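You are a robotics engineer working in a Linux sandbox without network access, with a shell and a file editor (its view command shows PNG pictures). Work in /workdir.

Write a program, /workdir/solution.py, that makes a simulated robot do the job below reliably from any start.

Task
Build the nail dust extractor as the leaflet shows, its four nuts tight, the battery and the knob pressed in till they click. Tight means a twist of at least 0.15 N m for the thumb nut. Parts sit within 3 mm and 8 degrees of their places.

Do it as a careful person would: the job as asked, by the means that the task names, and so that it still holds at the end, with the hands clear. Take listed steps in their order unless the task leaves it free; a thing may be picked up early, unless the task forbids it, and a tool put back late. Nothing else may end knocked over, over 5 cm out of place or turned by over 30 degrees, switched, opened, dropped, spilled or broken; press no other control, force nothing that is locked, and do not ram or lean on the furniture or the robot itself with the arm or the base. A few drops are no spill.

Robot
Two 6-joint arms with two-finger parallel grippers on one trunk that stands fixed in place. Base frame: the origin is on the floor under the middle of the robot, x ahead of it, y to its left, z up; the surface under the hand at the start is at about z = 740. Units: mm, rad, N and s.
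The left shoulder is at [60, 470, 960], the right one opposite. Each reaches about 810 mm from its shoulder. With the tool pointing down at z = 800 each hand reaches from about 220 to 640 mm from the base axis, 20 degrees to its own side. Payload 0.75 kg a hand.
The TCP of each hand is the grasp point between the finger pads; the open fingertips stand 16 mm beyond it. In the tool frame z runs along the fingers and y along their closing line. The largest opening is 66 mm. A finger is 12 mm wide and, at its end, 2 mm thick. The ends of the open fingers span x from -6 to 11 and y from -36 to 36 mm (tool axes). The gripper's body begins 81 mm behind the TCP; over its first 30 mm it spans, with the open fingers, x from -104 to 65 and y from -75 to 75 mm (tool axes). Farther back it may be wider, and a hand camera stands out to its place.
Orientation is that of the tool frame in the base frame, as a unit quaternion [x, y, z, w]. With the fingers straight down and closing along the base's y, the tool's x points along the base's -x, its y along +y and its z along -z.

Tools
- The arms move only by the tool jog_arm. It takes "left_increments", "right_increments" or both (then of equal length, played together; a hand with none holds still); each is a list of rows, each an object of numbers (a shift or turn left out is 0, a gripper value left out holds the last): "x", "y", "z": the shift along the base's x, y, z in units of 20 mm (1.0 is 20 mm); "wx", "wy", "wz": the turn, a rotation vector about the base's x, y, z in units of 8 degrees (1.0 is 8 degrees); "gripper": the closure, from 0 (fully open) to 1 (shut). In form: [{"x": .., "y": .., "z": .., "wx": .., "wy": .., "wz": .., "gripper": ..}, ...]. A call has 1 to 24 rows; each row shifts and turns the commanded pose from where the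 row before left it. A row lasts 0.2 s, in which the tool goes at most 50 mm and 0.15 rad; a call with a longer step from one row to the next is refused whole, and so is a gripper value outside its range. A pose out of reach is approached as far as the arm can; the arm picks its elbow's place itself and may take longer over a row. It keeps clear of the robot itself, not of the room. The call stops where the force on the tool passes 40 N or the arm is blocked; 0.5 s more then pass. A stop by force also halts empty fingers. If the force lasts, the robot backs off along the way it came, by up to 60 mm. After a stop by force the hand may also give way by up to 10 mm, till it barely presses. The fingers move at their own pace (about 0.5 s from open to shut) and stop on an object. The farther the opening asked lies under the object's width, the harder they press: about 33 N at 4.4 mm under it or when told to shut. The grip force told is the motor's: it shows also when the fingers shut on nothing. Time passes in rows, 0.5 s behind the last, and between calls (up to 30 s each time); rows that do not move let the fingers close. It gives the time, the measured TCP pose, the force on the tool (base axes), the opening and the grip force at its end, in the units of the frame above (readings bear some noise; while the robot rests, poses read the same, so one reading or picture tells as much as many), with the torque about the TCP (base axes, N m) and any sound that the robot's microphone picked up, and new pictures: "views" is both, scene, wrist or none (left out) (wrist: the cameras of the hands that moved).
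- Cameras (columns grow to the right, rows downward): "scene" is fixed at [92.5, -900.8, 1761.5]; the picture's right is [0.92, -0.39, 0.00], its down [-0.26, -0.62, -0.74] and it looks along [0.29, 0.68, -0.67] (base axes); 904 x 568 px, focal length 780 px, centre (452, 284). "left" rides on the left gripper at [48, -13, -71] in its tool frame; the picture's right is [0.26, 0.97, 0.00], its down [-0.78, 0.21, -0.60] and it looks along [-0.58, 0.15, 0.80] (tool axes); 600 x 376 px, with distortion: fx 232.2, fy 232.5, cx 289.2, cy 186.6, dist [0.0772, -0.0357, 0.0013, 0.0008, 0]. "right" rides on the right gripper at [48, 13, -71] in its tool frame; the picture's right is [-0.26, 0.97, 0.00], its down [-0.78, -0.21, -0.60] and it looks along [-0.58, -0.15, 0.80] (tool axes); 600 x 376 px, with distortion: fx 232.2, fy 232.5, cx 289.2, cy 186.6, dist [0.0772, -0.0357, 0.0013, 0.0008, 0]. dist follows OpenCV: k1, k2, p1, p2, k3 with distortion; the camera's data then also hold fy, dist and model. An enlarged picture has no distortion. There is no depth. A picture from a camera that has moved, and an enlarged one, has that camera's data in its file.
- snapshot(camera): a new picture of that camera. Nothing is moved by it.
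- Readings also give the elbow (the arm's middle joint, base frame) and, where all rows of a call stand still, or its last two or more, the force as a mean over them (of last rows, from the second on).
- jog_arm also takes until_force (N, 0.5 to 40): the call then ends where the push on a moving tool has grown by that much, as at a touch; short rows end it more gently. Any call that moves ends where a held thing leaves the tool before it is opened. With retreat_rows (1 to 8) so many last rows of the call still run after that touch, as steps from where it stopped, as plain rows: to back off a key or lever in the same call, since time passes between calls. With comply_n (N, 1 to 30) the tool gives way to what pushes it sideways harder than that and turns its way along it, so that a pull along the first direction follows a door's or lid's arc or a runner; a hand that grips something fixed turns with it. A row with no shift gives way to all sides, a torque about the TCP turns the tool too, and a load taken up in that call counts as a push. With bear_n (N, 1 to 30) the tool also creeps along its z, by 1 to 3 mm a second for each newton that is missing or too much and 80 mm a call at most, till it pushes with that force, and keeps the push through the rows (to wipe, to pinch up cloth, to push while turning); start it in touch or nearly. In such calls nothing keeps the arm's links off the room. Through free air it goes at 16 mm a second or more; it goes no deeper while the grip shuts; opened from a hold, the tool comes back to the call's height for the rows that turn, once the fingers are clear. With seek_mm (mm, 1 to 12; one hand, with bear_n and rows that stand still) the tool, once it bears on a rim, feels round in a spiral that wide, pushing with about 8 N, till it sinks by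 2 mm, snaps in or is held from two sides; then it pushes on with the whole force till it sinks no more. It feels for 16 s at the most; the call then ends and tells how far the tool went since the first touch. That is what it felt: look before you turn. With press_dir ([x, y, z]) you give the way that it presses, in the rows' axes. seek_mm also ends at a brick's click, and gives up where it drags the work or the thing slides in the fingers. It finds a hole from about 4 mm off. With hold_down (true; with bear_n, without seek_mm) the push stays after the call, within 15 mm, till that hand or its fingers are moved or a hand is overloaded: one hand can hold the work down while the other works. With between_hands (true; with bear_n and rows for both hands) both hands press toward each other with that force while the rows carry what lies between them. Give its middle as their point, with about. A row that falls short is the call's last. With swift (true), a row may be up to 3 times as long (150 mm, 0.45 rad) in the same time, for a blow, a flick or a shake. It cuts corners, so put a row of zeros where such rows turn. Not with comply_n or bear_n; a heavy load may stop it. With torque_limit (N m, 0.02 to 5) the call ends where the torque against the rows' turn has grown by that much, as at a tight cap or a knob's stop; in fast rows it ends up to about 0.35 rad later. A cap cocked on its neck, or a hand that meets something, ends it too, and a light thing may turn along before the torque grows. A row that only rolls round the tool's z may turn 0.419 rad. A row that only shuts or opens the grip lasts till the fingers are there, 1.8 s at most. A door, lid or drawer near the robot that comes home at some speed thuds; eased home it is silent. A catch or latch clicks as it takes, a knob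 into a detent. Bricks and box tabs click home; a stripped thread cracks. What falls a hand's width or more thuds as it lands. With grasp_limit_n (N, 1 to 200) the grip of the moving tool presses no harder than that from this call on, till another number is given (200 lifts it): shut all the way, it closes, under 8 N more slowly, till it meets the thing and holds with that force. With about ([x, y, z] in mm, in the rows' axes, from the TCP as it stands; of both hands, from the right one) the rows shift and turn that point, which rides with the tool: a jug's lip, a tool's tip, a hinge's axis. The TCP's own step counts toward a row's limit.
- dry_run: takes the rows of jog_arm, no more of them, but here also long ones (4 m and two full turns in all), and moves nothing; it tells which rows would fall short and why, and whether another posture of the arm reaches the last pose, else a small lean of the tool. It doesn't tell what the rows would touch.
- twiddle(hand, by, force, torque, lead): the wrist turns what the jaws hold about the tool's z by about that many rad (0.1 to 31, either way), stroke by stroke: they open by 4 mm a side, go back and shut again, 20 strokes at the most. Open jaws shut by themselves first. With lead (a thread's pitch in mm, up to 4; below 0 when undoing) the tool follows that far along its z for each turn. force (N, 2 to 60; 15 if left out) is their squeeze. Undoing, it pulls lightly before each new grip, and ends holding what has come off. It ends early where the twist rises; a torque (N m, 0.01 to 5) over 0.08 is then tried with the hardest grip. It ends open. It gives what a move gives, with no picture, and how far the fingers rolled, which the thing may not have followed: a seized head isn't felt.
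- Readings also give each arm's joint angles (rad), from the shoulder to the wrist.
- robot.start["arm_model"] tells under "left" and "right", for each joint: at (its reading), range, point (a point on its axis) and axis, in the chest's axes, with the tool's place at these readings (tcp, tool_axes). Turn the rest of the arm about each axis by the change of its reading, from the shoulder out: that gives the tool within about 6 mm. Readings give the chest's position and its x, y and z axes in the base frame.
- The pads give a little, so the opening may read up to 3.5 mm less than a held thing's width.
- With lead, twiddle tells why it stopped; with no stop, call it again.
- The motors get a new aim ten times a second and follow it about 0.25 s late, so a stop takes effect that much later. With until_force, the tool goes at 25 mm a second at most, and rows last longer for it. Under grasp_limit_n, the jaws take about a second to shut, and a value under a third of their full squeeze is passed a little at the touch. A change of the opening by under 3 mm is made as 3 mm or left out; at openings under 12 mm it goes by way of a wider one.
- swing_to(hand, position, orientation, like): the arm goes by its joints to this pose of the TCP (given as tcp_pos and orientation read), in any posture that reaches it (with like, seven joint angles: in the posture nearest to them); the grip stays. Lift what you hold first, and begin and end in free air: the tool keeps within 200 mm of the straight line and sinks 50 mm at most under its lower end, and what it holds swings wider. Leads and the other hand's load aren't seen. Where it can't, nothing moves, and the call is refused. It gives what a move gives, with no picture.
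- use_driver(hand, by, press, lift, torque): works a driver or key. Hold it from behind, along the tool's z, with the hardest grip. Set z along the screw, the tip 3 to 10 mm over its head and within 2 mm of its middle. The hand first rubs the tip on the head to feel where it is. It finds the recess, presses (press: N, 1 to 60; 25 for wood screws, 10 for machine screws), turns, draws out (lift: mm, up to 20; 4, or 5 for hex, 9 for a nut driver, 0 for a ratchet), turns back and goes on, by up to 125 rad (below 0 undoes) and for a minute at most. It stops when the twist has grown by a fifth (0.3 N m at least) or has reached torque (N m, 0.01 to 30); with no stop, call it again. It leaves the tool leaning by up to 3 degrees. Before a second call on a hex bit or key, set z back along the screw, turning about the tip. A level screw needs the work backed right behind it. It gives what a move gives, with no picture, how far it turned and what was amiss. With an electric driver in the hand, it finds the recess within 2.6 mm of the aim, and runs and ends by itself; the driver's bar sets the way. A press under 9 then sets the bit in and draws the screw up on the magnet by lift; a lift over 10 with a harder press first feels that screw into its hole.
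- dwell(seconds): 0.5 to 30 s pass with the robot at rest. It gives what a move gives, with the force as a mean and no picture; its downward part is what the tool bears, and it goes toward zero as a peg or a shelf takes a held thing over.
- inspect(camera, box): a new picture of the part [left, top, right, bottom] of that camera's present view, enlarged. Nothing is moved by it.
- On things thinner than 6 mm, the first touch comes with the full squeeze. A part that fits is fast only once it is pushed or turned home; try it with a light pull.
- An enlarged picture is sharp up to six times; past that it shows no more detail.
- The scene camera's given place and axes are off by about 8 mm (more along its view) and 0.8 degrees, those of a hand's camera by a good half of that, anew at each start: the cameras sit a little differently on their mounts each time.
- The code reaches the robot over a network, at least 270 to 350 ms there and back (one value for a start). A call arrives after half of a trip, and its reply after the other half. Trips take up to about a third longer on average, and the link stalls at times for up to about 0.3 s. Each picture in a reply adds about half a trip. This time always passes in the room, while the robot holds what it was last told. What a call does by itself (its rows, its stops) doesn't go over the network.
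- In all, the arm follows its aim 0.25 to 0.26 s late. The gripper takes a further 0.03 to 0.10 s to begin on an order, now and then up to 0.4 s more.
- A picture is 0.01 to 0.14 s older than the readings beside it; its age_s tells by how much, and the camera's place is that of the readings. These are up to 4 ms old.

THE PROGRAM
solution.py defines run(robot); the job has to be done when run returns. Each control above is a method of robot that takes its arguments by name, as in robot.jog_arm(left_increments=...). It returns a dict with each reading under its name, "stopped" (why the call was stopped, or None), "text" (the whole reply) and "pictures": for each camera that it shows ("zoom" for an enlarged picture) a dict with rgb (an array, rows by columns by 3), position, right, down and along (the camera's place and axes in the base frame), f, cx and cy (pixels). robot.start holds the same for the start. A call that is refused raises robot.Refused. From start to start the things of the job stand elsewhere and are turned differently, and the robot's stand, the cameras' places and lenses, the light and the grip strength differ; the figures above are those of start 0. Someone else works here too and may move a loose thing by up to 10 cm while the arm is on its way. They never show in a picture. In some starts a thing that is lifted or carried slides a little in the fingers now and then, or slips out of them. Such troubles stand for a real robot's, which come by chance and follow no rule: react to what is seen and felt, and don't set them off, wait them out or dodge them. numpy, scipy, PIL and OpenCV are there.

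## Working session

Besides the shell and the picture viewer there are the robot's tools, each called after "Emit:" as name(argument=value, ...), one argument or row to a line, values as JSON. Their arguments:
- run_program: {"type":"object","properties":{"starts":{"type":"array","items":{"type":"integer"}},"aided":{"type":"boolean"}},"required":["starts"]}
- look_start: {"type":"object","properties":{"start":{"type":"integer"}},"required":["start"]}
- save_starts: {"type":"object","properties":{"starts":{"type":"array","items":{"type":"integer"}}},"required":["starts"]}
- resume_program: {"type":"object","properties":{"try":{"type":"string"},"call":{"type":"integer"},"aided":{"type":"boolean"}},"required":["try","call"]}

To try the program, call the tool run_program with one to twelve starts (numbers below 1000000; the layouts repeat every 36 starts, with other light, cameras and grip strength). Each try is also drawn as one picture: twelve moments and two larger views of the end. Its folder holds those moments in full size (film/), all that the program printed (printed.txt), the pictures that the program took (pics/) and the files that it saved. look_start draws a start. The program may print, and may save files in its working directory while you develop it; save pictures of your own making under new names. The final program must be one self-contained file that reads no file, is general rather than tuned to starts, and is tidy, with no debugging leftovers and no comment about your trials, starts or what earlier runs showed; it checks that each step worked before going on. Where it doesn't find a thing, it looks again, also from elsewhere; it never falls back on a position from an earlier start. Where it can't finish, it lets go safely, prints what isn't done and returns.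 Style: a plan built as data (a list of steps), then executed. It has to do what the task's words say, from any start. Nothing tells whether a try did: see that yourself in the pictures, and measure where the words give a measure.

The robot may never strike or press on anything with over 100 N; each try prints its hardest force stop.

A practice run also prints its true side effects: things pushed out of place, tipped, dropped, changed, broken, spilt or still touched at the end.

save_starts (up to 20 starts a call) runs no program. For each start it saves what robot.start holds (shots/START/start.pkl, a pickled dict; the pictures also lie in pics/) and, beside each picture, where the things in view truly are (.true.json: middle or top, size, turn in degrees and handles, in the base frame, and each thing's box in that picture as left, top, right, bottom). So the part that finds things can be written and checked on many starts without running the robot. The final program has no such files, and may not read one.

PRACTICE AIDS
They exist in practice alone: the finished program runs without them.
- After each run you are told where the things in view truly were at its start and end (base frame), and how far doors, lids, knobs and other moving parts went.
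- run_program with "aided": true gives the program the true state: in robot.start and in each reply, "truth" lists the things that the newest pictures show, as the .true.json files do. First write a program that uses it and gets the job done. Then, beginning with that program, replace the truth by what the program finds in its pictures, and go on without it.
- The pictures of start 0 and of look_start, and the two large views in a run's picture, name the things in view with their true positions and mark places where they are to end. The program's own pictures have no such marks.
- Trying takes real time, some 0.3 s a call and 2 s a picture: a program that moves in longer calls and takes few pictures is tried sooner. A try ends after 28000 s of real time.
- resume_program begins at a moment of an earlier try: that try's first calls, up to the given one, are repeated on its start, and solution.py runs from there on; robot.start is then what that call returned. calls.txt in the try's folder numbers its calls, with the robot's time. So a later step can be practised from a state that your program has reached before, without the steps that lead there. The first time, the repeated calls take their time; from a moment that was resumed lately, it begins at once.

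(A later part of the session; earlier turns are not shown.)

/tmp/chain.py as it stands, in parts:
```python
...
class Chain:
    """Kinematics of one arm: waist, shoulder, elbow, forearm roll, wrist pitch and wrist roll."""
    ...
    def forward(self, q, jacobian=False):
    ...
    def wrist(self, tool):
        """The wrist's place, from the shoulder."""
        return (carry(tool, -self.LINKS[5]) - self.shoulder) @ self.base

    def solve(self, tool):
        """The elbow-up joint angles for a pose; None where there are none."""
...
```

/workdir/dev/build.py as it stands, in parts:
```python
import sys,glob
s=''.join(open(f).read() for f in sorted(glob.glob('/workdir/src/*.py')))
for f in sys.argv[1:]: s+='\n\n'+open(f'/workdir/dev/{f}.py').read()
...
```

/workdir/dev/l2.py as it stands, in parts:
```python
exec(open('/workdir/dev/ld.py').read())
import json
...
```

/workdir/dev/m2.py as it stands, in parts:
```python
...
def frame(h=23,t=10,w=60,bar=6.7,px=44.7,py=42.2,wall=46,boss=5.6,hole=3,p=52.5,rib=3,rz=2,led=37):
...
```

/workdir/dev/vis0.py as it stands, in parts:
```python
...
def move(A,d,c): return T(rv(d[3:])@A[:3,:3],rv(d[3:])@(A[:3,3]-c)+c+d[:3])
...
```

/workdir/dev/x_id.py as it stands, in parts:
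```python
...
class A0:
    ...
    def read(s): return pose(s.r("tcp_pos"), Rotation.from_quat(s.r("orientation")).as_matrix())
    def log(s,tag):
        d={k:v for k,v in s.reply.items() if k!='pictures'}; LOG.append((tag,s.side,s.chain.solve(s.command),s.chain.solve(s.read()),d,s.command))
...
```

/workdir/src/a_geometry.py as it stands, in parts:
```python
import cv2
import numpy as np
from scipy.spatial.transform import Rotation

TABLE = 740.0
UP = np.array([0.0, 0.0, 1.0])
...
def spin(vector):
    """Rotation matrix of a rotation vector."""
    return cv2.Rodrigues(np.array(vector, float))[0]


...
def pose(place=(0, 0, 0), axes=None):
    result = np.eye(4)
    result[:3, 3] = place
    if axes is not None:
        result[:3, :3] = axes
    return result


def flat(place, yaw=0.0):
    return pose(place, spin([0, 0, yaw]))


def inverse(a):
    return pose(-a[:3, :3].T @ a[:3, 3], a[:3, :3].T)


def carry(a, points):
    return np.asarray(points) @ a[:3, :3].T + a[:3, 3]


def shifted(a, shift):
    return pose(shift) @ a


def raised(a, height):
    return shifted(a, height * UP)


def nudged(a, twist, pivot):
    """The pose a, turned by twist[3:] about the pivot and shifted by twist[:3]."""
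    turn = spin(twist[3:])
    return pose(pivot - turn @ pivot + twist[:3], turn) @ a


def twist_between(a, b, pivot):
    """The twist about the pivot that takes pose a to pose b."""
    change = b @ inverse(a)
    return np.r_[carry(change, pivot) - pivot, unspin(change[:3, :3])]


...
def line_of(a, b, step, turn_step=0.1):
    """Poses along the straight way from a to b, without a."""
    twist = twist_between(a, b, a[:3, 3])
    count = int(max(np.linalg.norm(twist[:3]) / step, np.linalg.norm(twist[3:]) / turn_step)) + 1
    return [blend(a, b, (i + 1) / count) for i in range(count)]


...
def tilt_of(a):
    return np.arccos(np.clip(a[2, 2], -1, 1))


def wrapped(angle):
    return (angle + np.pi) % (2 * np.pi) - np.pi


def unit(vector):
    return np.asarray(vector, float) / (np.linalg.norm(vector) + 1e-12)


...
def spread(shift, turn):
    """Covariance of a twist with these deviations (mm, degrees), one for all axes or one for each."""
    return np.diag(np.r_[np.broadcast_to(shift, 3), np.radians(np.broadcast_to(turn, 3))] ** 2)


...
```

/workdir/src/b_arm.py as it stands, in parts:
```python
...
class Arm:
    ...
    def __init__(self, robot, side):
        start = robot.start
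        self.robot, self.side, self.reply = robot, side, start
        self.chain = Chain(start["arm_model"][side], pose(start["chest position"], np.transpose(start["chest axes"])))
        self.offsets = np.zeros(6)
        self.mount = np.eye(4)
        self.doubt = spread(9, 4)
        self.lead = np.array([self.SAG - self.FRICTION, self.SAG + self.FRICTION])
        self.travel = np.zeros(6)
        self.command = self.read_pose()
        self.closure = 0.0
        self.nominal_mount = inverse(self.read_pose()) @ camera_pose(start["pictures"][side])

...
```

View /workdir/out/m1.png

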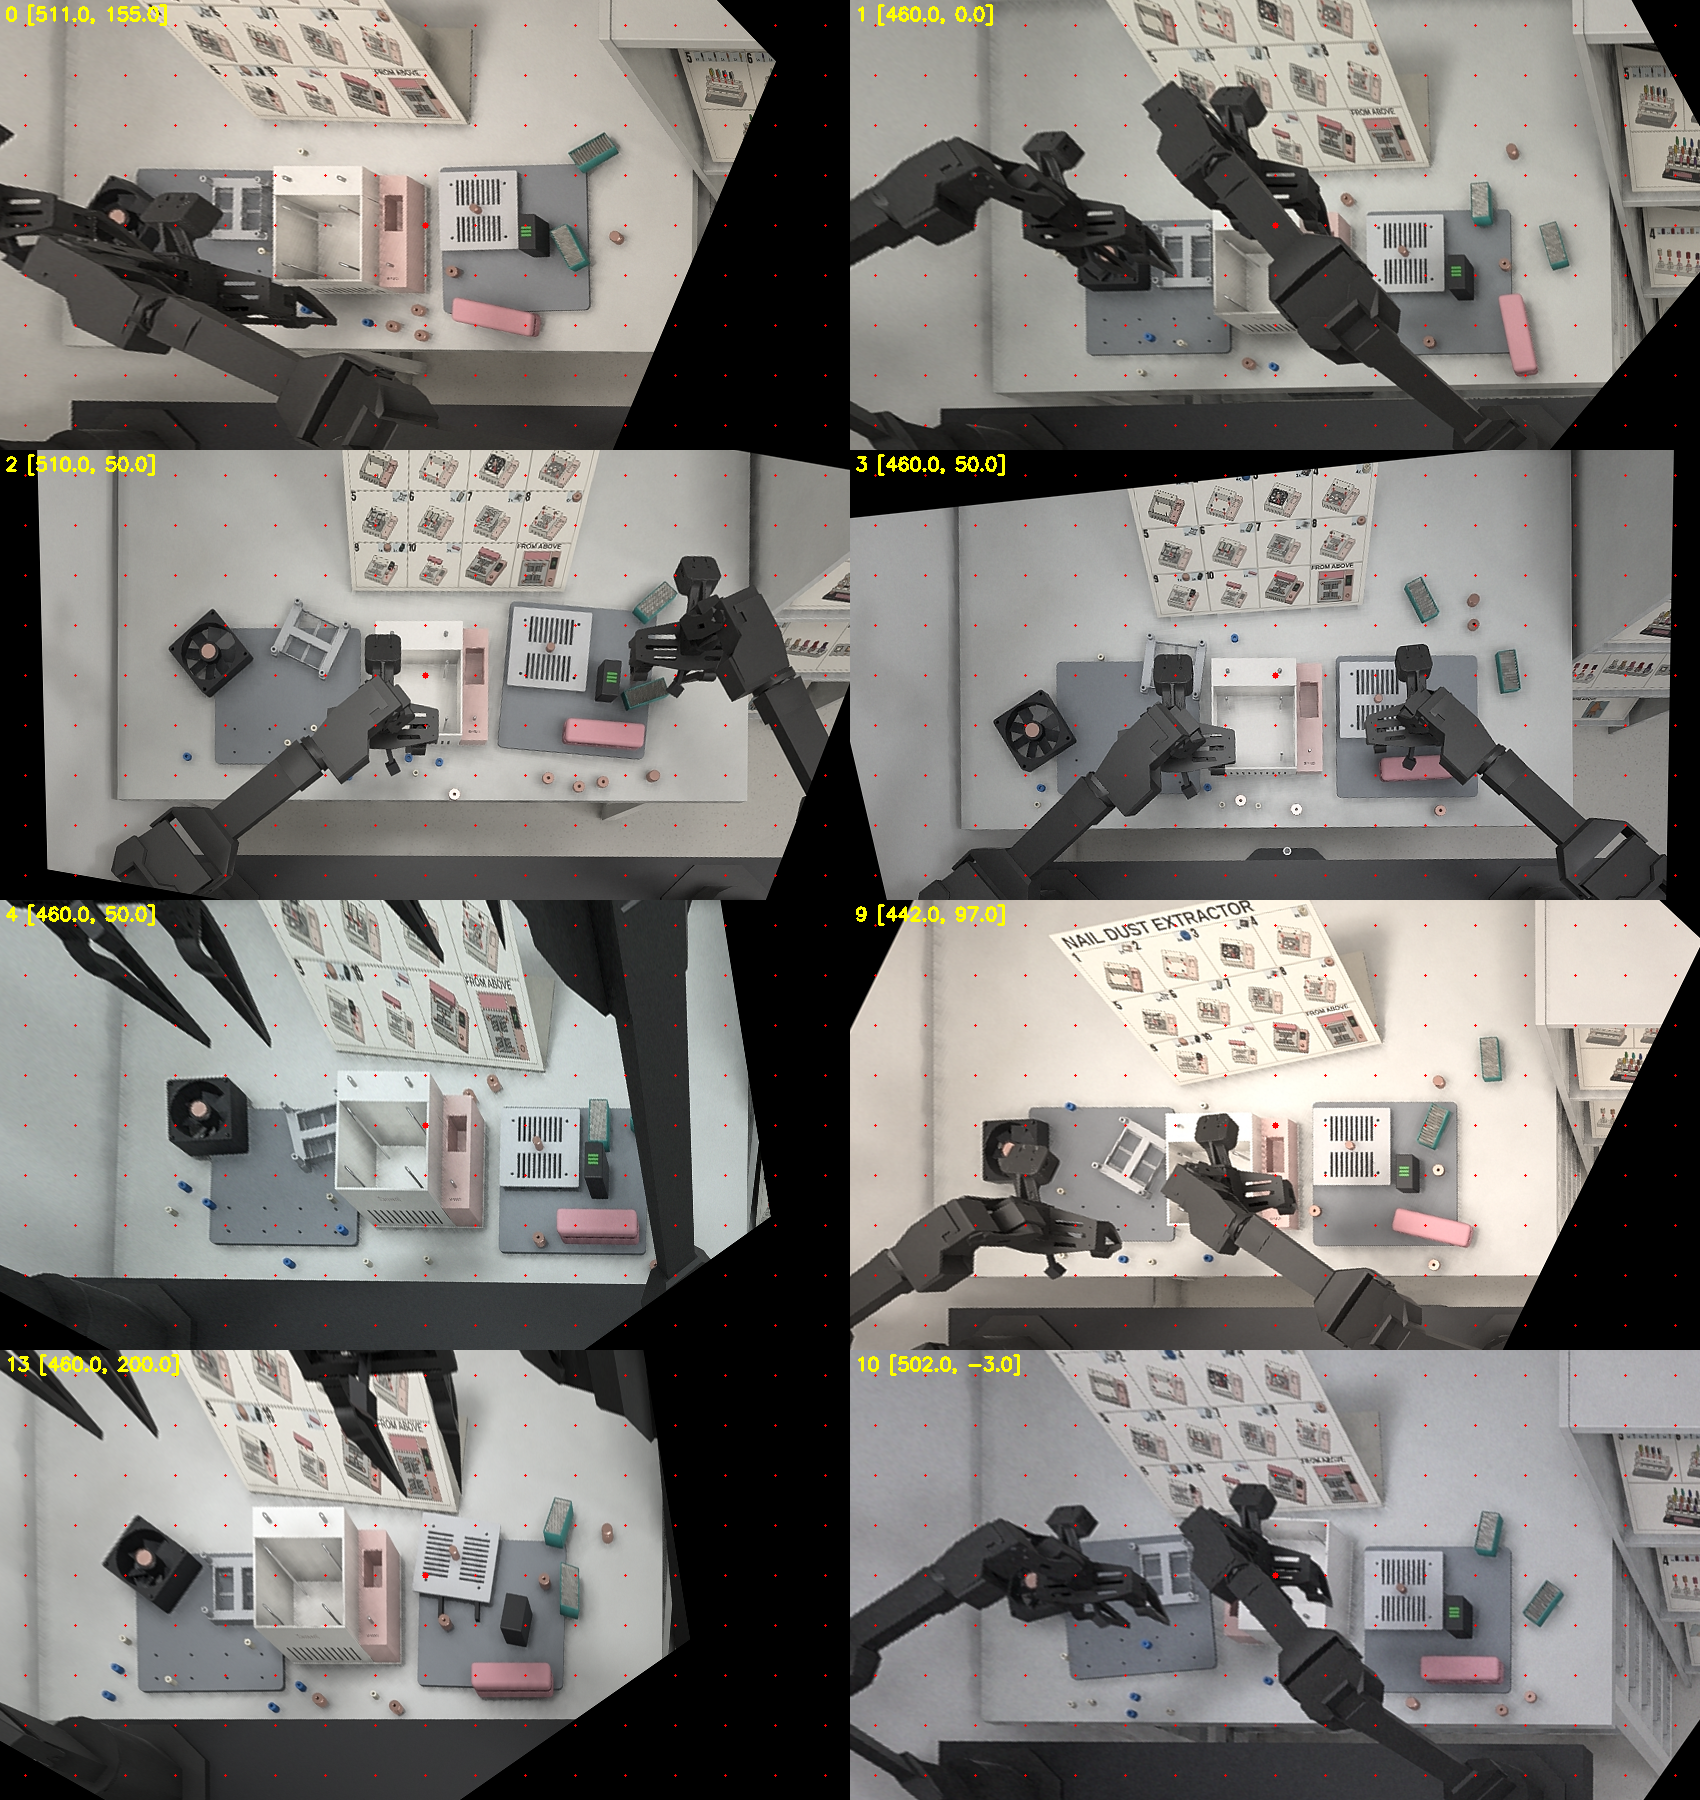

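```bash
cd /workdir
cat >> src/a_geometry.py <<'E'


def grid(middle, half_x, half_y, step):
    x, y = np.meshgrid(np.arange(-half_x, half_x + 0.1, step), np.arange(-half_y, half_y + 0.1, step))
    return np.c_[x.ravel(), y.ravel(), 0 * x.ravel()] + middle


def compass(count):
    """So many level unit vectors, evenly spread."""
    angles = np.arange(count) * 2 * np.pi / count
    return np.c_[np.cos(angles), np.sin(angles), 0 * angles]


class Solid:
    """A convex body."""

    def __init__(self, corners):
        self.corners = np.array(corners, float)
        planes = np.unique(ConvexHull(self.corners).equations.round(5), axis=0)
        self.normals, self.levels = planes[:, :3].T, planes[:, 3]

    def distance(self, points):
        return (points @ self.normals + self.levels).max(-1)

    def hides(self, points, eye, grown):
        here, there = points @ self.normals + self.levels - grown, eye @ self.normals + self.levels - grown
        crossing = here / np.where(here == there, 1e-9, here - there)
        enter, leave = np.where(here > 0, crossing, 0).max(-1), np.where(there > 0, crossing, 1).min(-1)
        return (enter < leave) & ~((here > 0) & (there > 0)).any(-1)

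    def skin(self, step):
        """Points on its surface, about a step apart."""
        points = []
        for a, b, c in self.corners[ConvexHull(self.corners).simplices]:
            count = int(max(np.linalg.norm([b - a, c - a, c - b], axis=1)) / step * 2) + 1
            points += [a + (i * (b - a) + j * (c - a)) / count for i in range(count + 1) for j in range(count + 1 - i)]
        points = np.array(points)
        return np.vstack([self.corners, points[np.unique(np.floor(points / step), axis=0, return_index=True)[1]]])


def box(xs, ys, zs):
    return Solid(list(itertools.product(xs, ys, zs)))


class Trouble(Exception):
    """Something that didn't work."""
E
python3 - <<'E'
p='/workdir/src/a_geometry.py'; s=open(p).read()
s=s.replace("import cv2\nimport numpy as np\nfrom scipy.spatial.transform import Rotation","import itertools\n\nimport cv2\nimport numpy as np\nfrom scipy.spatial import ConvexHull\nfrom scipy.spatial.transform import Rotation")
open(p,'w').write(s)
E
cat /tmp/chain.py > src/b_arm.py; cat >> src/b_arm.py <<'E'


def finger_solids(side):
    """The tip and the root of a shut finger, in the tool frame."""
    slices = [(16, -1.5, 8.5, 1.5), (-35, -12.7, 19.7, 20), (-58, -20, 30, 21), (-81, -20, 22, 21)]
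    corners = [(x, side * y, z) for z, left, right, thick in slices for x in (left, right) for y in (0, thick)]
    return [Solid(corners[:8]), Solid(corners[4:])]


FINGERS = {side: finger_solids(side) for side in (1, -1)}
FINGER_SKIN = np.vstack([FINGERS[1][0].skin(5), FINGERS[1][1].skin(12)])
BODY_SKIN = np.vstack([solid.skin(14) for solid in (
    box((-30, 30), (-76, 76), (-110, -81)),
    Solid([(x, y, z) for x, z in ((55, -59), (67, -72), (57, -86), (42, -72)) for y in (-24, 24)]),
    Solid([(x, y, z) for x, z in ((-104, -81), (-118, -112), (-75, -146), (-66, -100)) for y in (-24, 24)]))]
    + [box((-32, 32), (-35, 35), (-225, -130)).corners])
FINGERTIP = np.array([3.5, 0, 16])


def hand_skin(gap):
    finger = FINGER_SKIN + [0, gap / 2, 0]
    return np.vstack([finger, finger * [1, -1, 1], BODY_SKIN])


class Arm:
    """One arm with its hand. All poses that it takes and gives are true ones, as far as it is calibrated."""
    REACH = 597.0
    LOWEST, HIGHEST = np.array([-1.5, -1.0, 0.4, -1.5, 0.3, -2.95]), np.array([1.5, 1.2, 2.8, 1.5, 2.12, 2.95])

    def __init__(self, robot, side):
        start = robot.start
        self.robot, self.side, self.reply = robot, side, start
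        self.chain = Chain(start["arm_model"][side], pose(start["chest position"], np.transpose(start["chest axes"])))
        self.lens = start["pictures"][side]
        self.nominal_mount = inverse(self.read_pose()) @ camera_pose(self.lens)
        self.offsets, self.mount, self.slack = np.zeros(6), np.eye(4), 7.0
        self.command, self.aim = self.read_pose(), self.angles
        self.way, self.trim = np.zeros(6), np.zeros(6)

    def reading(self, name):
        return self.reply[self.side + "_" + name]

    def read_pose(self):
        return pose(self.reading("tcp_pos"), Rotation.from_quat(self.reading("orientation")).as_matrix())

    @property
    def angles(self):
        return self.chain.solve(self.read_pose())

    @property
    def tool(self):
        return self.chain.forward(self.angles + self.offsets)

    @property
    def target(self):
        """The pose that the tool was last sent to."""
        return self.chain.forward(self.aim + self.offsets)

    @property
    def error(self):
        """The twist from where the tool is to where it was sent."""
        tool = self.tool
        return twist_between(tool, self.target, tool[:3, 3])

    @property
    def gap(self):
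        return self.reading("finger_gap")

    def posture(self, tool):
        """Motor angles that bring the tool to a pose; None if it is out of reach."""
        q = self.chain.solve(tool)
        if q is None:
            return None
        q = q - self.offsets
        return q if (q > self.LOWEST).all() and (q < self.HIGHEST).all() else None

    def send(self, commands, **options):
        """Plays these commanded poses as rows."""
        rows = []
        for goal in commands:
            for target in line_of(self.command, goal, 48, 0.14):
                twist = twist_between(self.command, target, self.command[:3, 3])
                values = np.r_[twist[:3] / 20, twist[3:] / np.radians(8)]
                rows.append(dict(zip(("x", "y", "z", "wx", "wy", "wz"), values.tolist())))
                self.command = target
        for first in range(0, len(rows), 24):
            self.jog(rows[first:first + 24], **options)

    def jog(self, rows, **options):
        self.reply = self.robot.jog_arm(**{self.side + "_increments": rows}, **options)
        if self.reply["stopped"]:
            self.command, self.aim = self.read_pose(), self.angles
            raise Stopped(self.reply["stopped"])

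    def lead(self, q):
        """By how much each joint has to be led for its sag and for its friction, the way it last went."""
        out = np.hypot(*self.chain.wrist(self.chain.forward(q))[:2])
        sag, friction = np.array([[0, 2.5 - 0.061 * out, -6, 0, 0, 0], [2, 9.7 + 0.0234 * out, 8, 2, 1, 3]])
        return (sag + self.way * friction) / 1000

    def play(self, postures, hold=1):
        commands = []
        for q in postures:
            self.way = np.clip(self.way + (q - self.aim) / 0.0015, -1, 1)
            commands.append(self.chain.forward(q + self.lead(q) + self.trim))
            self.aim = q
        self.send(commands + commands[-1:] * hold)

    def follow(self, poses, hold=1):
        postures = [self.posture(tool) for tool in poses]
        if any(q is None for q in postures):
            raise Trouble("the way is out of the %s arm's reach" % self.side)
        self.play(postures, hold)

    def slide(self, goal, step=20.0):
        """A straight move."""
        self.follow(line_of(self.target, goal, step))

    def correct(self, gain=0.7):
        """Trims the next moves by the present error. The wrist takes it up, as it has the least friction."""
        joints, axes = [1, 3, 4, 5], [0, 1, 2, 5]
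        jacobian = self.chain.forward(self.angles + self.offsets, True)[1]
        self.trim[joints] += gain * np.linalg.solve(jacobian[np.ix_(axes, joints)], self.error[axes])
        self.trim = np.clip(self.trim, -0.04, 0.04)

    def descend(self, goal, tolerance=0.7):
        """Comes down to a pose through free air, more exactly with each stage."""
        height = self.target[2, 3] - goal[2, 3]
        stages = [stage for stage in (13, 8, 4) if stage < height - 3]
        for stage in stages:
            self.slide(raised(goal, stage), 8)
            self.correct(0.85 if stage == stages[0] else 0.6)
        self.slide(goal, 3)
        for _ in range(5):
            error = self.error
            if np.hypot(*error[:2]) < tolerance and error[2] > -1.2 and abs(error[5]) < tolerance / 75:
                break
            self.correct(0.5)
            self.play([self.aim])

    def anchor(self):
        """Makes the commanded pose known exactly. Free air only."""
        goal = self.chain.forward(self.aim + self.lead(self.aim))
        self.reply = self.robot.swing_to(hand=self.side, position=goal[:3, 3].tolist(),
                                         orientation=Rotation.from_matrix(goal[:3, :3]).as_quat().tolist(),
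                                         like=list(self.reading("joint angles")))
        self.command = goal

    def open_to(self, gap, **options):
        self.jog([{"gripper": float(np.clip(1 - gap / 66, 0, 1))}], **options)

    def camera(self, tool):
        return tool @ self.nominal_mount @ self.mount

    def view_of(self, picture):
        q = self.chain.solve(camera_pose(picture) @ inverse(self.nominal_mount))
        tool = self.chain.forward(q + self.offsets)
        view = View(picture, self.camera(tool))
        view.tool, view.angles = tool, q
        view.covers = [(solid, tool @ pose([0, side * self.gap / 2, 0]), self.slack)
                       for side in (1, -1) for solid in FINGERS[side]]
        return view

    def look(self):
        return self.view_of(self.robot.snapshot(camera=self.side)["pictures"][self.side])

    def zoom(self, points, margin=6):
        """An enlarged picture of the place that these points span."""
        pixels = View(self.lens, self.camera(self.tool)).project(np.asarray(points, float))
        size = np.array(self.lens["rgb"].shape[1::-1])
        low, high = np.clip(pixels.min(0) - margin, 0, size - 30), np.clip(pixels.max(0) + margin, 30, size)
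        box_ = [int(value) for value in (*low, *np.maximum(high, low + 30))]
        return self.view_of(self.robot.inspect(camera=self.side, box=box_)["pictures"]["zoom"])


class Stopped(Trouble):
    """A move that the robot cut short."""
E
cat > src/c_vision.py <<'E'


# ---------------------------------------------------------------- pictures

LIGHT = np.array([1, 1, 1]) / 3
BLUE, TEAL, GREEN = np.array([-0.7, 0, 0.7]), np.array([-0.9, 0.45, 0.45]), np.array([-0.5, 1, -0.5])
RED, YELLOW = np.array([1.6, -0.8, -0.8]), np.array([0.9, 0.9, -1.8])


def camera_pose(picture):
    axes = np.column_stack([picture["right"], picture["down"], picture["along"]])
    return pose(picture["position"], Rotation.from_matrix(axes).as_matrix())


class View:
    """A picture with the place that it was taken from, and the solids that stand in its way."""

    def __init__(self, picture, place):
        self.rgb, self.pose = picture["rgb"], place
        self.height, self.width = self.rgb.shape[:2]
        self.focal = np.array([picture["f"], picture.get("fy", picture["f"])])
        self.centre = np.array([picture["cx"], picture["cy"]]) - 0.5
        self.lens = np.array(picture["dist"], float) if "dist" in picture else None
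        self.tone = np.log(self.rgb.astype(np.float32) + 12)
        self.tool, self.angles, self.covers = None, None, []

    @property
    def eye(self):
        return self.pose[:3, 3]

    def depth(self, points):
        return (points - self.eye) @ self.pose[:3, 2]

    def project(self, points):
        local = (points - self.eye) @ self.pose[:3, :3]
        ray = local[..., :2] / np.maximum(local[..., 2:], 1)
        if self.lens is not None:
            k1, k2, p1, p2 = self.lens[:4]
            x, y = ray[..., 0], ray[..., 1]
            r = np.minimum(x * x + y * y, 2.2)
            gain = 1 + k1 * r + k2 * r * r
            ray = np.stack([x * gain + 2 * p1 * x * y + p2 * (r + 2 * x * x),
                            y * gain + p1 * (r + 2 * y * y) + 2 * p2 * x * y], -1)
        return ray * self.focal + self.centre

    def rays(self, pixels):
        ray = (np.reshape(pixels, (-1, 1, 2)) - self.centre) / self.focal
        if self.lens is not None:
            ray = cv2.undistortPoints(ray, np.eye(3), self.lens)
        return np.c_[ray.reshape(-1, 2), np.ones(len(ray))] @ self.pose[:3, :3].T

    def on_level(self, pixels, z):
        rays = self.rays(pixels)
        return self.eye + rays * ((z - self.eye[2]) / np.minimum(rays[:, 2:], -1e-3))

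    def sample(self, image, pixels):
        pixels = pixels.astype(np.float32)
        return cv2.remap(image, pixels[..., 0], pixels[..., 1], cv2.INTER_LINEAR, borderMode=cv2.BORDER_REPLICATE)

    def frames(self, pixels):
        x, y = pixels[..., 0], pixels[..., 1]
        return (x > 2) & (x < self.width - 3) & (y > 2) & (y < self.height - 3)

    def shows(self, points):
        """Which points lie in the picture with nothing in front of them."""
        shown = self.frames(self.project(points)) & (self.depth(points) > 20)
        for solid, place, grown in self.covers:
            back = inverse(place)
            shown &= ~solid.hides(carry(back, points), carry(back, self.eye), grown)
        return shown

    def table_mask(self):
        """Which pixels show the table, or what stands on it."""
        pixels = np.stack(np.meshgrid(np.arange(3, self.width, 4), np.arange(3, self.height, 4)), -1)
        shown = self.shows(self.on_level(pixels, TABLE + 20)).reshape(pixels.shape[:2]).astype(np.uint8)
        return cv2.resize(shown, (self.width, self.height), interpolation=cv2.INTER_NEAREST)

    def edge_maps(self, slack):
        """For each of eight directions, how strong an edge runs within slack pixels."""
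        tone = cv2.GaussianBlur(self.tone, (0, 0), 0.9)
        dx, dy = cv2.Sobel(tone, cv2.CV_32F, 1, 0) / 4, cv2.Sobel(tone, cv2.CV_32F, 0, 1) / 4
        steps = np.array([contrast(dx * x + dy * y) for x, y, _ in compass(16)[:8].astype(np.float32)])
        steps *= steps > 0.9 * steps.max(0)
        disc = cv2.getStructuringElement(cv2.MORPH_ELLIPSE, (2 * slack + 1,) * 2)
        return np.array([cv2.GaussianBlur(cv2.dilate(s * s / (s * s + 0.005), disc), (0, 0), slack * 0.7) for s in steps])


def contrast(step):
    """Size of a step in log colour, with a change of hue counted more than one of brightness."""
    grey = step.mean(-1)
    return np.sqrt(grey ** 2 + 2 * ((step - grey[..., None]) ** 2).sum(-1))


def edge_rows(points, along, towards=(0, 0, 0), tint=(0, 0, 0)):
    """Edge points with their direction, one of their sides, and the tint that this side has more of (if known)."""
    return np.hstack([np.broadcast_to(column, (len(points), 3)) for column in (points, along, towards, tint)])


class Shape:
    """The edges of a part in its own frame, and its solids."""

    def __init__(self, step):
        self.step = step
        self.edges = np.zeros((0, 12))
        self.solids, self.drums, self.blocks = [], [], []

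    def points_between(self, a, b):
        a, b = np.array(a, float), np.array(b, float)
        count = max(2, int(np.linalg.norm(b - a) / self.step))
        return a + (np.arange(count)[:, None] + 0.5) / count * (b - a), unit(b - a)

    def line(self, a, b, *side):
        self.edges = np.vstack([self.edges, edge_rows(*self.points_between(a, b), *side)])

    def rectangle(self, xs, ys, z, tint=(0, 0, 0), corner=0.0):
        """The inside has more of the tint."""
        for x, inwards in zip(xs, (1, -1)):
            self.line((x, ys[0] + corner, z), (x, ys[1] - corner, z), (inwards, 0, 0), tint)
        for y, inwards in zip(ys, (1, -1)):
            self.line((xs[0] + corner, y, z), (xs[1] - corner, y, z), (0, inwards, 0), tint)

    def rim(self, x, y, z, radius, tint):
        out = compass(max(12, int(2 * np.pi * radius / self.step)))
        return edge_rows([x, y, z] + radius * out, np.cross(UP, out), -out, tint)

    def circle(self, x, y, z, radius, tint=(0, 0, 0)):
        self.edges = np.vstack([self.edges, self.rim(x, y, z, radius, tint)])

    def drum(self, x, y, radius, heights, tint=None):
        """An upright cylinder; without a tint, only its flanks count as edges."""
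        self.drums.append((x, y, radius, heights, tint))
        self.solids.append(Solid([[x, y, z] + radius * out for z in heights for out in compass(12)]))

    def block(self, half, rounding, tint):
        """A box with rounded edges that stands on the origin."""
        self.blocks.append((np.array(half, float), rounding, tint))
        self.solids.append(box((-half[0], half[0]), (-half[1], half[1]), (0, 2 * half[2])))

    def drum_outline(self, eye, x, y, radius, heights, tint):
        away = np.r_[eye[:2] - [x, y], 0]
        ratio = radius / (np.linalg.norm(away) + 1e-9)
        for side in (1, -1) if ratio < 0.7 else ():
            out = unit(away) * ratio + side * np.cross(UP, unit(away)) * np.sqrt(1 - ratio ** 2)
            ends = [[x, y, z] + radius * out for z in heights]
            yield edge_rows(*self.points_between(*ends), -out, (0, 0, 0) if tint is None else tint)
        for z, outwards in zip(heights, (-1, 1)) if tint is not None else ():
            rows = self.rim(x, y, z, radius, tint)
            flank_seen = ((eye - rows[:, :3]) * rows[:, 6:9]).sum(1) < 0
            yield rows[flank_seen != ((eye[2] - z) * outwards > 0)]

    def block_outline(self, eye, half, rounding, tint):
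        core, middle = half - rounding, half[2] * UP
        for axis, one, other in ((0, 1, 2), (1, 2, 0), (2, 0, 1)):
            for signs in itertools.product((1, -1), repeat=2):
                corner, along = np.zeros(3), np.eye(3)[axis]
                corner[[one, other]] = core[[one, other]] * signs
                sight = (eye - middle - corner) * (1 - along)
                out = unit(np.cross(along, sight))
                out = out * np.sign(out @ corner) + sight * rounding / (sight @ sight)
                if (out[[one, other]] * signs > 0).all():
                    ends = [middle + corner + rounding * out + end * core[axis] * along for end in (-1, 1)]
                    yield edge_rows(*self.points_between(*ends), -out, tint)

    def visible(self, eye):
        """The edge rows that can be seen from the eye."""
        edges = np.vstack([self.edges, *(rows for drum in self.drums for rows in self.drum_outline(eye, *drum))])
        for solid in self.solids:
            edges = edges[~solid.hides(edges[:, :3], eye, -0.3)]
        return np.vstack([edges, *(rows for block in self.blocks for rows in self.block_outline(eye, *block))])


def edge_pixels(view, shape, place):
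    """Points, pixels, normals and tint steps of a shape's edges that the view shows."""
    edges = shape.visible(carry(inverse(place), view.eye))
    edges = edges[view.shows(carry(place, edges[:, :3]))]
    points = carry(place, edges[:, :3])
    pixels = view.project(points)
    along = view.project(points + 0.3 * edges[:, 3:6] @ place[:3, :3].T) - pixels
    normals = along[:, ::-1] * [-1, 1] / (np.linalg.norm(along, axis=1)[:, None] + 1e-9)
    towards = view.project(points + 0.3 * edges[:, 6:9] @ place[:3, :3].T) - pixels
    return points, pixels, normals, edges[:, 9:] * np.sign((towards * normals).sum(1))[:, None]


def edge_candidates(view, pixels, normals, tints, reach, stride):
    """Offsets and weights of the picture's edges along each normal."""
    offsets = np.arange(-reach - 2, reach + 3) * stride
    across = pixels[:, None] + normals[:, None] * offsets[None, :, None]
    along = (normals[:, ::-1] * [1, -1])[:, None]
    profile = sum(view.sample(view.tone, across + k * along) for k in (-3, -1.5, 0, 1.5, 3)) / 5
    step = profile[:, 2:] - profile[:, :-2]
    size = np.where(tints.any(1)[:, None], (step * tints[:, None]).sum(2), contrast(step))
    before, here, after = size[:, :-2], size[:, 1:-1], size[:, 2:]
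    peak = (here > before) & (here >= after) & (here > 0) & view.frames(across[:, 2:-2])
    fraction = 0.5 * (before - after) / np.minimum(before - 2 * here + after, -1e-9)
    return offsets[2:-2] + peak * fraction * stride, peak * (here ** 2 / (here ** 2 + 0.06 ** 2)) ** 1.5


class Fit:
    """A shape's pose as its edges in some views tell it, given a guess and that guess's covariance."""
    WIDE, NEAR, FINE = (9, 7, 5, 3.5, 2.5, 1.7, 1.2, 1), (4, 3, 2, 1.4, 1), (2, 1.4, 1)

    def __init__(self, views, shape, guess, covariance, blurs=NEAR, start=None, stride=1.0):
        self.pose = guess if start is None else start
        pivot = guess[:3, 3]
        self.support, self.count, self.information = 0.0, 0, np.zeros((6, 6))
        prior = np.linalg.inv(covariance)
        for blur in np.multiply(blurs, stride):
            slopes, offsets, weights = [], [], []
            for view in views:
                points, pixels, normals, tints = edge_pixels(view, shape, self.pose)
                if len(points):
                    push = np.stack([((view.project(points + 0.05 * axis) - pixels) * normals).sum(1) / 0.05
                                     for axis in np.eye(3)], 1)
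                    slopes.append(np.c_[push, np.cross(points - pivot, push)])
                    found = edge_candidates(view, pixels, normals, tints, int(2.5 * blur / stride) + 2, stride)
                    offsets.append(found[0])
                    weights.append(found[1])
            if not slopes:
                self.support, self.count = 0.0, 0
                break
            slopes, offsets, weights = np.vstack(slopes), np.vstack(offsets), np.vstack(weights)
            so_far, twist = twist_between(guess, self.pose, pivot), np.zeros(6)
            for _ in range(4):
                likely = weights * np.exp(-0.5 * ((offsets - (slopes @ twist)[:, None]) / blur) ** 2)
                total = likely.sum(1)
                trust = 0.3 * total / (total + 0.15) / blur ** 2
                aim = (likely * offsets).sum(1) / (total + 1e-9)
                self.information = slopes.T @ (slopes * trust[:, None])
                twist = np.linalg.solve(self.information + prior, slopes.T @ (trust * aim) - prior @ so_far)
            self.pose = nudged(self.pose, twist, pivot)
            self.support, self.count = likely.max(1).sum(), len(likely)
        self.covariance = np.linalg.inv(self.information + prior)

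    @property
    def quality(self):
        return self.support / (self.count + 5)


def search(views, shape, places, yaws, keep=5, slack=2, least=0.3):
    """The flat poses among these places and yaws at which the shape's edges best meet the pictures' edges."""
    scores, counts = np.zeros((2, len(yaws), len(places)))
    middle = places.mean(0)
    for view in views:
        maps, mask = view.edge_maps(slack), view.table_mask()
        for i, yaw in enumerate(yaws):
            edges = shape.visible(carry(inverse(flat(middle, yaw)), view.eye))
            edges = edges[::len(edges) // 150 + 1]
            turn = spin([0, 0, yaw])
            points = places[:, None] + edges[:, :3] @ turn.T
            pixels = view.project(points)
            along = view.project(points + edges[:, 3:6] @ turn.T) - pixels
            bins = np.rint(np.arctan2(along[..., 0], -along[..., 1]) * 8 / np.pi).astype(int) % 8
            framed = view.frames(pixels)
            x, y = (np.rint(pixels) * framed[..., None]).astype(int).transpose(2, 0, 1)
            shown = framed * mask[y, x]
            scores[i] += (maps[bins, y, x] * shown).mean(1)
            counts[i] += shown.mean(1)
    scores /= counts + least
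    best = []
    for _ in range(keep):
        i, j = np.unravel_index(scores.argmax(), scores.shape)
        best.append(flat(places[j], yaws[i]))
        scores[np.ix_(np.abs(wrapped(yaws - yaws[i])) < 0.15, np.linalg.norm(places - places[j], axis=1) < 10)] = -1
    return best
E
cat > src/d_parts.py <<'E'


# ---------------------------------------------------------------- the parts (mm); each stands on its origin

WALL_TOP, FLOOR, DECK, POST_TOP = 77.7, 8.5, 46.1, 88.5
POSTS = [(52.5, 52.5), (52.5, -52.5), (-52.5, 52.5), (-52.5, -52.5)]


def housing_shape():
    """The origin is under the middle of the posts; x points to the back, y to the left."""
    s = Shape(4)
    s.rectangle((-81.9, 132.1), (-81.9, 81.9), WALL_TOP)
    s.rectangle((-78.2, 78.2), (-78.2, 78.2), WALL_TOP, -LIGHT)
    s.rectangle((-78.2, 78.2), (-78.2, 78.2), FLOOR)
    s.rectangle((-81.9, 132.1), (-134.1, -81.9), DECK)
    s.rectangle((25.1, 93.8), (-125.2, -90.6), DECK, -LIGHT)
    s.rectangle((25.1, 93.8), (-125.2, -90.6), DECK - 24.4)
    s.line((-81.9, -134.1, 6), (132.1, -134.1, 6))
    s.line((-81.9, -134.1, 6), (-81.9, -81.9, 6))
    for y, top in ((-134.1, DECK), (-81.9, DECK), (81.9, WALL_TOP)):
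        s.line((-81.9, y, 6), (-81.9, y, top))
    s.solids = [box(xs, ys, (0, top)) for xs, ys, top in (
        ((-82, -78), (-82, 82), WALL_TOP), ((78, 132), (-82, 82), WALL_TOP), ((-82, 132), (78, 82), WALL_TOP),
        ((-82, 132), (-82, -78), WALL_TOP), ((-82, 25), (-134, -80), DECK), ((94, 132), (-134, -80), DECK),
        ((-82, 132), (-134, -125.2), DECK), ((-82, 132), (-90.6, -80), DECK), ((-80, 80), (-80, 80), FLOOR))]
    for x, y in POSTS:
        s.drum(x, y, 2.35, (FLOOR + 3, POST_TOP - 2))
    for y in (50, -50):
        s.drum(105, y, 3.8, (WALL_TOP + 1, 86))
    s.drum(-42, -108, 2.85, (DECK + 1, 54))
    return s


def ring_shape(radius, tint):
    s = Shape(0.8)
    s.drum(0, 0, radius, (0.4, 9.6), tint)
    s.circle(0, 0, 9.2, 2.8, -LIGHT)
    s.circle(0, 0, 10, 3.65)
    return s


def nut_shape():
    s = Shape(1.2)
    s.drum(0, 0, 10.8, (4, 13.8), RED)
    s.circle(0, 0, 14, 3.5, -LIGHT)
    s.circle(0, 0, 14, 10.6)
    return s


def knob_shape():
    s = Shape(1.2)
    s.drum(0, 0, 10.8, (0.4, 17), RED)
    s.circle(0, 0, 18, 10)
    return s


def fan_shape():
    s = Shape(3)
    s.block((60, 60, 12.5), 0.5, -LIGHT)
    s.rectangle((-60, 60), (-60, 60), 25, corner=7)
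    s.circle(0, 0, 25, 55.7)
    s.circle(0, 0, 25.6, 14.1, LIGHT)
    for x, y in POSTS:
        s.circle(x, y, 24.3, 2.8, -LIGHT)
    return s


def frame_shape():
    """Its bar and its pockets run along x."""
    s = Shape(3)
    for side in (1, -1):
        s.line((side * 60, -44, 11.5), (side * 60, 44, 11.5))
        s.line((-40, side * 8.55, 11.5), (40, side * 8.55, 11.5), (0, -side, 0), LIGHT)
        s.line((-40, side * 45.4, 11.5), (40, side * 45.4, 11.5))
        for end in (1, -1):
            s.line((end * 41.5, side * 10, 11.5), (end * 41.5, side * 42, 11.5))
            s.line((end * 3, side * 12, 2), (end * 3, side * 40, 2), (-end, 0, 0), LIGHT)
            s.line((end * 36.1, side * 12, 2), (end * 36.1, side * 40, 2), (end, 0, 0), LIGHT)
        s.solids += [box((side * 41.5, side * 60), (-60, 60), (0, 11.4)), box((-42, 42), (side * 45, side * 47), (0, 11.4))]
    s.solids.append(box((-42, 42), (-8.5, 8.5), (0, 11.4)))
    for x, y in POSTS:
        s.drum(x, y, 6, (13, 22.6))
        s.circle(x, y, 23, 5.9, LIGHT)
        s.circle(x, y, 22.6, 2.8, -LIGHT)
    return s


def cassette_shape():
    s = Shape(2)
    s.block((41, 18, 10), 0.8, TEAL)
    s.rectangle((-39.2, 39.2), (-16, 16), 20, -TEAL, 2)
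    return s


def grille_shape():
    """Its slots run along x."""
    s = Shape(3)
    s.rectangle((-77.2, 77.2), (-77.2, 77.2), 1.3, corner=6)
    for y in range(-40, 41, 10):
        for xs in ((11.5, 60.6), (-60.6, -11.5)):
            s.rectangle(xs, (y - 2.3, y + 2.3), 1.3, -LIGHT, 1.3)
    for x, y in POSTS:
        s.circle(x, y, 1.3, 2.5, -LIGHT)
    s.drum(0, 0, 8, (1.5, 14.4), RED)
    s.solids.append(box((-77, 77), (-77, 77), (0, 1.3)))
    return s


def battery_shape():
    s = Shape(2)
    s.block((34, 17, 20), 2, -LIGHT)
    for x in (-7, 0, 7):
        s.rectangle((x - 2.1, x + 2.1), (-9.2, 9.2), 40.3, GREEN, 1)
    return s


def rest_shape():
    s = Shape(3)
    s.block((76, 23, 15), 6, RED)
    return s
E
cat > dev/ld.py <<'E'
import pickle,cv2,numpy as np,sys,glob
for f in sorted(glob.glob('/workdir/src/*.py')): exec(compile(open(f).read(),f,'exec'))
sys.path.insert(0,'/workdir/dev')
from plot import grid as tile, plot
np.set_printoptions(suppress=True,precision=2,linewidth=200)
def toview(d):
    p=dict(rgb=d['rgb'],f=d['f'][0],fy=d['f'][1],cx=d['c'][0]+.5,cy=d['c'][1]+.5)
    if d['lens'] is not None: p['dist']=d['lens']
    v=View(p,d['pose']); v.tool=d.get('tool')
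    if v.tool is not None: v.covers=[(solid, v.tool @ pose([0, side * d['gap'] / 2, 0]), 1.0) for side in (1, -1) for solid in FINGERS[side]]
    return v
def rect(v,P,hx,hy,s=4,step=10,gamma=1):
    x,y=np.meshgrid(np.arange(-hx,hx,1/s),np.arange(hy,-hy,-1/s))
    u=v.project(carry(P,np.stack([x,y,0*x],-1))).astype(np.float32)
    im=cv2.remap(v.rgb,u[...,0],u[...,1],cv2.INTER_CUBIC)[...,::-1].copy()
    im=(255*(im/255.)**gamma).astype(np.uint8)
    for a in range(-int(hx//step)*step,int(hx)+1,step):
        for b in range(-int(hy//step)*step,int(hy)+1,step):
            cv2.circle(im,(int((a+hx)*s),int((hy-b)*s)),1 if a or b else 3,(0,0,255),-1)
    return im
def draw(v,shape,P,k=1,gamma=1,text=''):
    im=cv2.resize(v.rgb[...,::-1],None,fx=k,fy=k,interpolation=cv2.INTER_CUBIC if k>=1 else cv2.INTER_AREA)
    im=(255*(im/255.)**gamma).astype(np.uint8)
    if shape is not None:
      pts,u,n,l=edge_pixels(v,shape,P)
      for p in u: cv2.circle(im,(int((p[0]+.5)*k*16-8),int((p[1]+.5)*k*16-8)),12,(0,0,255),-1,cv2.LINE_AA,4)
    cv2.putText(im,text,(3,14),0,.45,(0,255,255),1)
    return im
def load(st): 
    truth,state,OUT=pickle.load(open(f'/workdir/runs/008_start{st}/close.pkl','rb'))
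    return truth,state,OUT
E
cat > dev/m5.py <<'E'
exec(open('/workdir/dev/ld.py').read())
import time
print(len(FINGER_SKIN),len(BODY_SKIN))
K={'fan damper':(ring_shape(7.45,BLUE),0),'frame spacer':(ring_shape(6,YELLOW),0),'thumb nut':(nut_shape(),0),'extractor fan':(fan_shape(),0),'filter frame':(frame_shape(),90),'filter cassette':(cassette_shape(),90),'extractor grille':(grille_shape(),90),'wrist rest':(rest_shape(),0)}
ims=[]
for st in (4,13):
  truth,state,OUT=load(st)
  for name,(S,dy) in K.items():
    t=[t for t in truth if t['name']==name][0]; P0=flat([*t['centre'][:2],t['centre'][2]-t['size'][2]/2],np.radians(t['yaw']+dy)); P0=shifted(P0,{4:[-1,-4,0],13:[0,0,0]}[st])
    V=[toview(o[2]) for o in OUT if o[0]==name]; small=max(t['size'])<30
    C=spread([4,4,2],[.1,.1,.1] if small else [6,6,3]); t0=time.time()
    f=Fit(V,S,P0,C,Fit.WIDE,stride=3 if small else 1.5); f=Fit(V,S,P0,C,Fit.FINE,f.pose,stride=1.5 if small else 1)
    one=[Fit([v],S,f.pose,C,Fit.NEAR,stride=1.5 if small else 1) for v in V]
    print(st,name,'q %.2f'%f.quality,f.pose[:3,3]-P0[:3,3],'tilt %.1f'%np.degrees(tilt_of(f.pose)),t['tilt'],'%.1fs'%(time.time()-t0))
    for o in one: print('      %.2f'%o.quality,twist_between(f.pose,o.pose,f.pose[:3,3])*[1,1,1,57,57,57])
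    ims.append(draw(V[1],S,f.pose,.75))
tile(ims,4,'out/m1.png')
E
python3 dev/m5.py
```

```text
219 298
4 fan damper q 0.43 [ 1.96  0.54 -2.05] tilt 0.0 0 0.1s
      0.82 [-0.89  0.33  1.32 -0.    0.    0.  ]
      0.85 [-0.55  0.09  1.2   0.    0.   -0.  ]
      0.83 [-0.23  0.94  1.28  0.01 -0.01 -0.  ]
      0.86 [-0.56  0.2   1.13  0.01  0.   -0.  ]
4 frame spacer q 0.26 [2.75 1.75 0.35] tilt 0.0 0 0.1s
      0.56 [-0.01  0.05 -0.43  0.    0.   -0.  ]
      0.41 [ 0.27  0.25 -0.6   0.    0.01 -0.  ]
      0.39 [-0.3   0.7  -0.86  0.01  0.   -0.  ]
      0.39 [ 0.28 -0.13 -0.95  0.01  0.   -0.  ]
4 thumb nut q 0.52 [-1.99  0.42 -1.21] tilt 0.0 0 0.1s
      0.70 [ 0.14  0.19  2.8  -0.    0.    0.  ]
      0.56 [-0.18 -0.79  1.25 -0.02  0.01 -0.  ]
      0.63 [-0.44 -0.02  1.56  0.    0.02 -0.  ]
      0.62 [-0.56 -0.52  1.44 -0.02  0.   -0.  ]
4 extractor fan q 0.76 [ 2.26  0.06 -0.05] tilt 0.3 0 0.2s
      0.84 [-0.17 -0.09 -0.3  -0.09 -0.22 -0.06]
      0.81 [ 0.08  0.31 -0.01 -0.08 -0.04  0.03]
      0.83 [ 0.24 -0.19 -0.18 -0.01 -0.1  -0.01]
      0.75 [ 0.39 -0.21 -0.45 -0.32 -0.21 -0.1 ]
      0.83 [-0.03 -0.   -0.17  0.04 -0.07  0.06]
4 filter frame q 0.82 [ 0.6  -0.44 -0.88] tilt 0.1 0 0.2s
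      0.76 [-0.12  0.05  0.15  0.01  0.04 -0.02]
      0.84 [-0.22 -0.05  0.34  0.03  0.12 -0.02]
      0.84 [ 0.19 -0.08 -0.26 -0.03 -0.02  0.05]
      0.86 [-0.06  0.03  0.02 -0.03 -0.06  0.01]
4 filter cassette q 0.56 [-2.76 -0.33 -2.31] tilt 1.5 0 0.1s
      0.53 [ 1.2   0.31 -1.18 -0.34 -0.44 -0.1 ]
      0.59 [ 0.79  0.86 -2.25  0.08 -1.94 -0.5 ]
      0.71 [ 1.35 -1.17 -1.92 -2.63 -0.78 -0.04]
      0.68 [ 0.67  0.12 -1.27  0.18 -0.69 -0.01]
4 extractor grille q 0.90 [-2.33 -0.5  -0.3 ] tilt 0.3 0 0.3s
      0.89 [-0.61 -0.1   0.4  -0.15 -0.1  -0.12]
      0.91 [ 0.07 -0.02 -0.08  0.1  -0.18 -0.08]
      0.94 [0.27 0.08 0.25 0.02 0.09 0.06]
      0.94 [-0.15 -0.06 -0.27 -0.06 -0.14 -0.  ]
4 wrist rest q 0.64 [-3.85 -0.2  -1.75] tilt 3.5 0 0.1s
      0.82 [ 1.22 -0.09  0.04 -0.89 -2.82  0.22]
      0.74 [-1.85 -2.24  2.72 -1.14 -8.07 -0.83]
      0.79 [ 0.31 -1.17  0.58  0.95 -1.85  0.06]
      0.63 [ 0.69  0.03  1.45  1.61 -6.02  0.8 ]
      0.76 [-1.18 -0.4   2.27 -1.04  0.87 -0.4 ]
13 fan damper q 0.56 [-2.35 -0.01  0.38] tilt 0.1 0 0.1s
      0.83 [-0.08  0.14  1.27  0.   -0.    0.  ]
      0.81 [-0.19 -0.36  0.49 -0.   -0.01  0.  ]
      0.79 [0.01 0.09 0.7  0.01 0.   0.  ]
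      0.81 [-0.15 -0.16  0.5   0.   -0.    0.  ]
13 frame spacer q 0.30 [-2.75 -0.09  0.94] tilt 0.0 0 0.1s
      0.53 [-0.01  0.08  1.75  0.   -0.   -0.  ]
      0.38 [ 0.01 -0.04  0.1   0.   -0.01  0.  ]
      0.36 [-0.04  0.26  0.49  0.01  0.    0.  ]
      0.34 [-0.2  -0.11  0.29  0.01  0.    0.  ]
13 thumb nut q 0.53 [ 1.94 -0.41 -0.58] tilt 0.0 0 0.1s
      0.71 [ 0.17  0.    2.62  0.   -0.   -0.  ]
      0.64 [-0.94  0.6   1.54  0.01  0.01  0.  ]
      0.65 [ 0.11  0.57  1.6   0.02 -0.   -0.  ]
      0.61 [-0.34  1.01  2.04  0.01 -0.    0.  ]
13 extractor fan q 0.73 [-2.05  0.45  1.44] tilt 0.2 0 0.2s
      0.82 [ 0.31 -0.07  0.98 -0.34  0.39  0.07]
      0.76 [-0.06  0.19  0.09  0.08  0.06  0.04]
      0.82 [-0.11 -0.13  0.19  0.02  0.06 -0.01]
      0.79 [-0.43  0.01  0.21 -0.09  0.26 -0.02]
      0.68 [-0.06 -0.05 -0.02  0.1  -0.1   0.03]
13 filter frame q 0.76 [-1.19  0.98  0.5 ] tilt 0.4 0 0.3s
      0.87 [-0.05 -0.27  1.   -0.17  0.38  0.04]
      0.73 [-0.01  0.41 -0.11  0.02  0.08  0.02]
      0.83 [-0.03 -0.14  0.16  0.02 -0.14 -0.02]
      0.81 [0.   0.26 0.2  0.12 0.14 0.06]
      0.81 [ 0.01 -0.15  0.13 -0.04 -0.08  0.02]
13 filter cassette q 0.52 [2.31 4.29 1.33] tilt 18.4 17 0.2s
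      0.64 [-0.28 -0.7  -1.   -2.94 -0.09 -0.08]
      0.68 [ 1.42  0.52 -1.02  0.73 -0.51 -0.1 ]
      0.73 [ 0.97  1.16 -1.9   1.24 -1.83 -0.79]
      0.64 [ 1.5  -0.93 -2.29 -2.45 -0.93 -0.24]
      0.70 [ 0.7   0.28 -1.14 -1.01 -0.7  -0.29]
13 extractor grille q 0.78 [1.29 1.16 1.83] tilt 0.3 0 0.3s
      0.69 [-0.22 -0.15  0.13  0.04  0.07  0.07]
      0.88 [ 0.11 -0.17  0.23 -0.2   0.4  -0.01]
      0.85 [ 0.36 -0.09  0.08 -0.14 -0.07 -0.03]
      0.90 [-0.33  0.19  0.18 -0.03  0.05  0.  ]
13 wrist rest q 0.58 [ 0.58  0.79 -0.09] tilt 2.3 0 0.1s
      0.82 [ 1.26 -0.   -0.31 -1.88 -2.56  0.2 ]
      0.69 [-2.74 -5.08  4.99 -0.81 -4.24 -0.49]
      0.79 [ 1.36 -1.18 -0.84  1.47 -3.41  0.22]
      0.61 [-2.   -0.94  3.99 -2.53 -0.83 -1.19]
      0.73 [-0.79 -0.57  0.77  0.06  1.08 -0.12]
```

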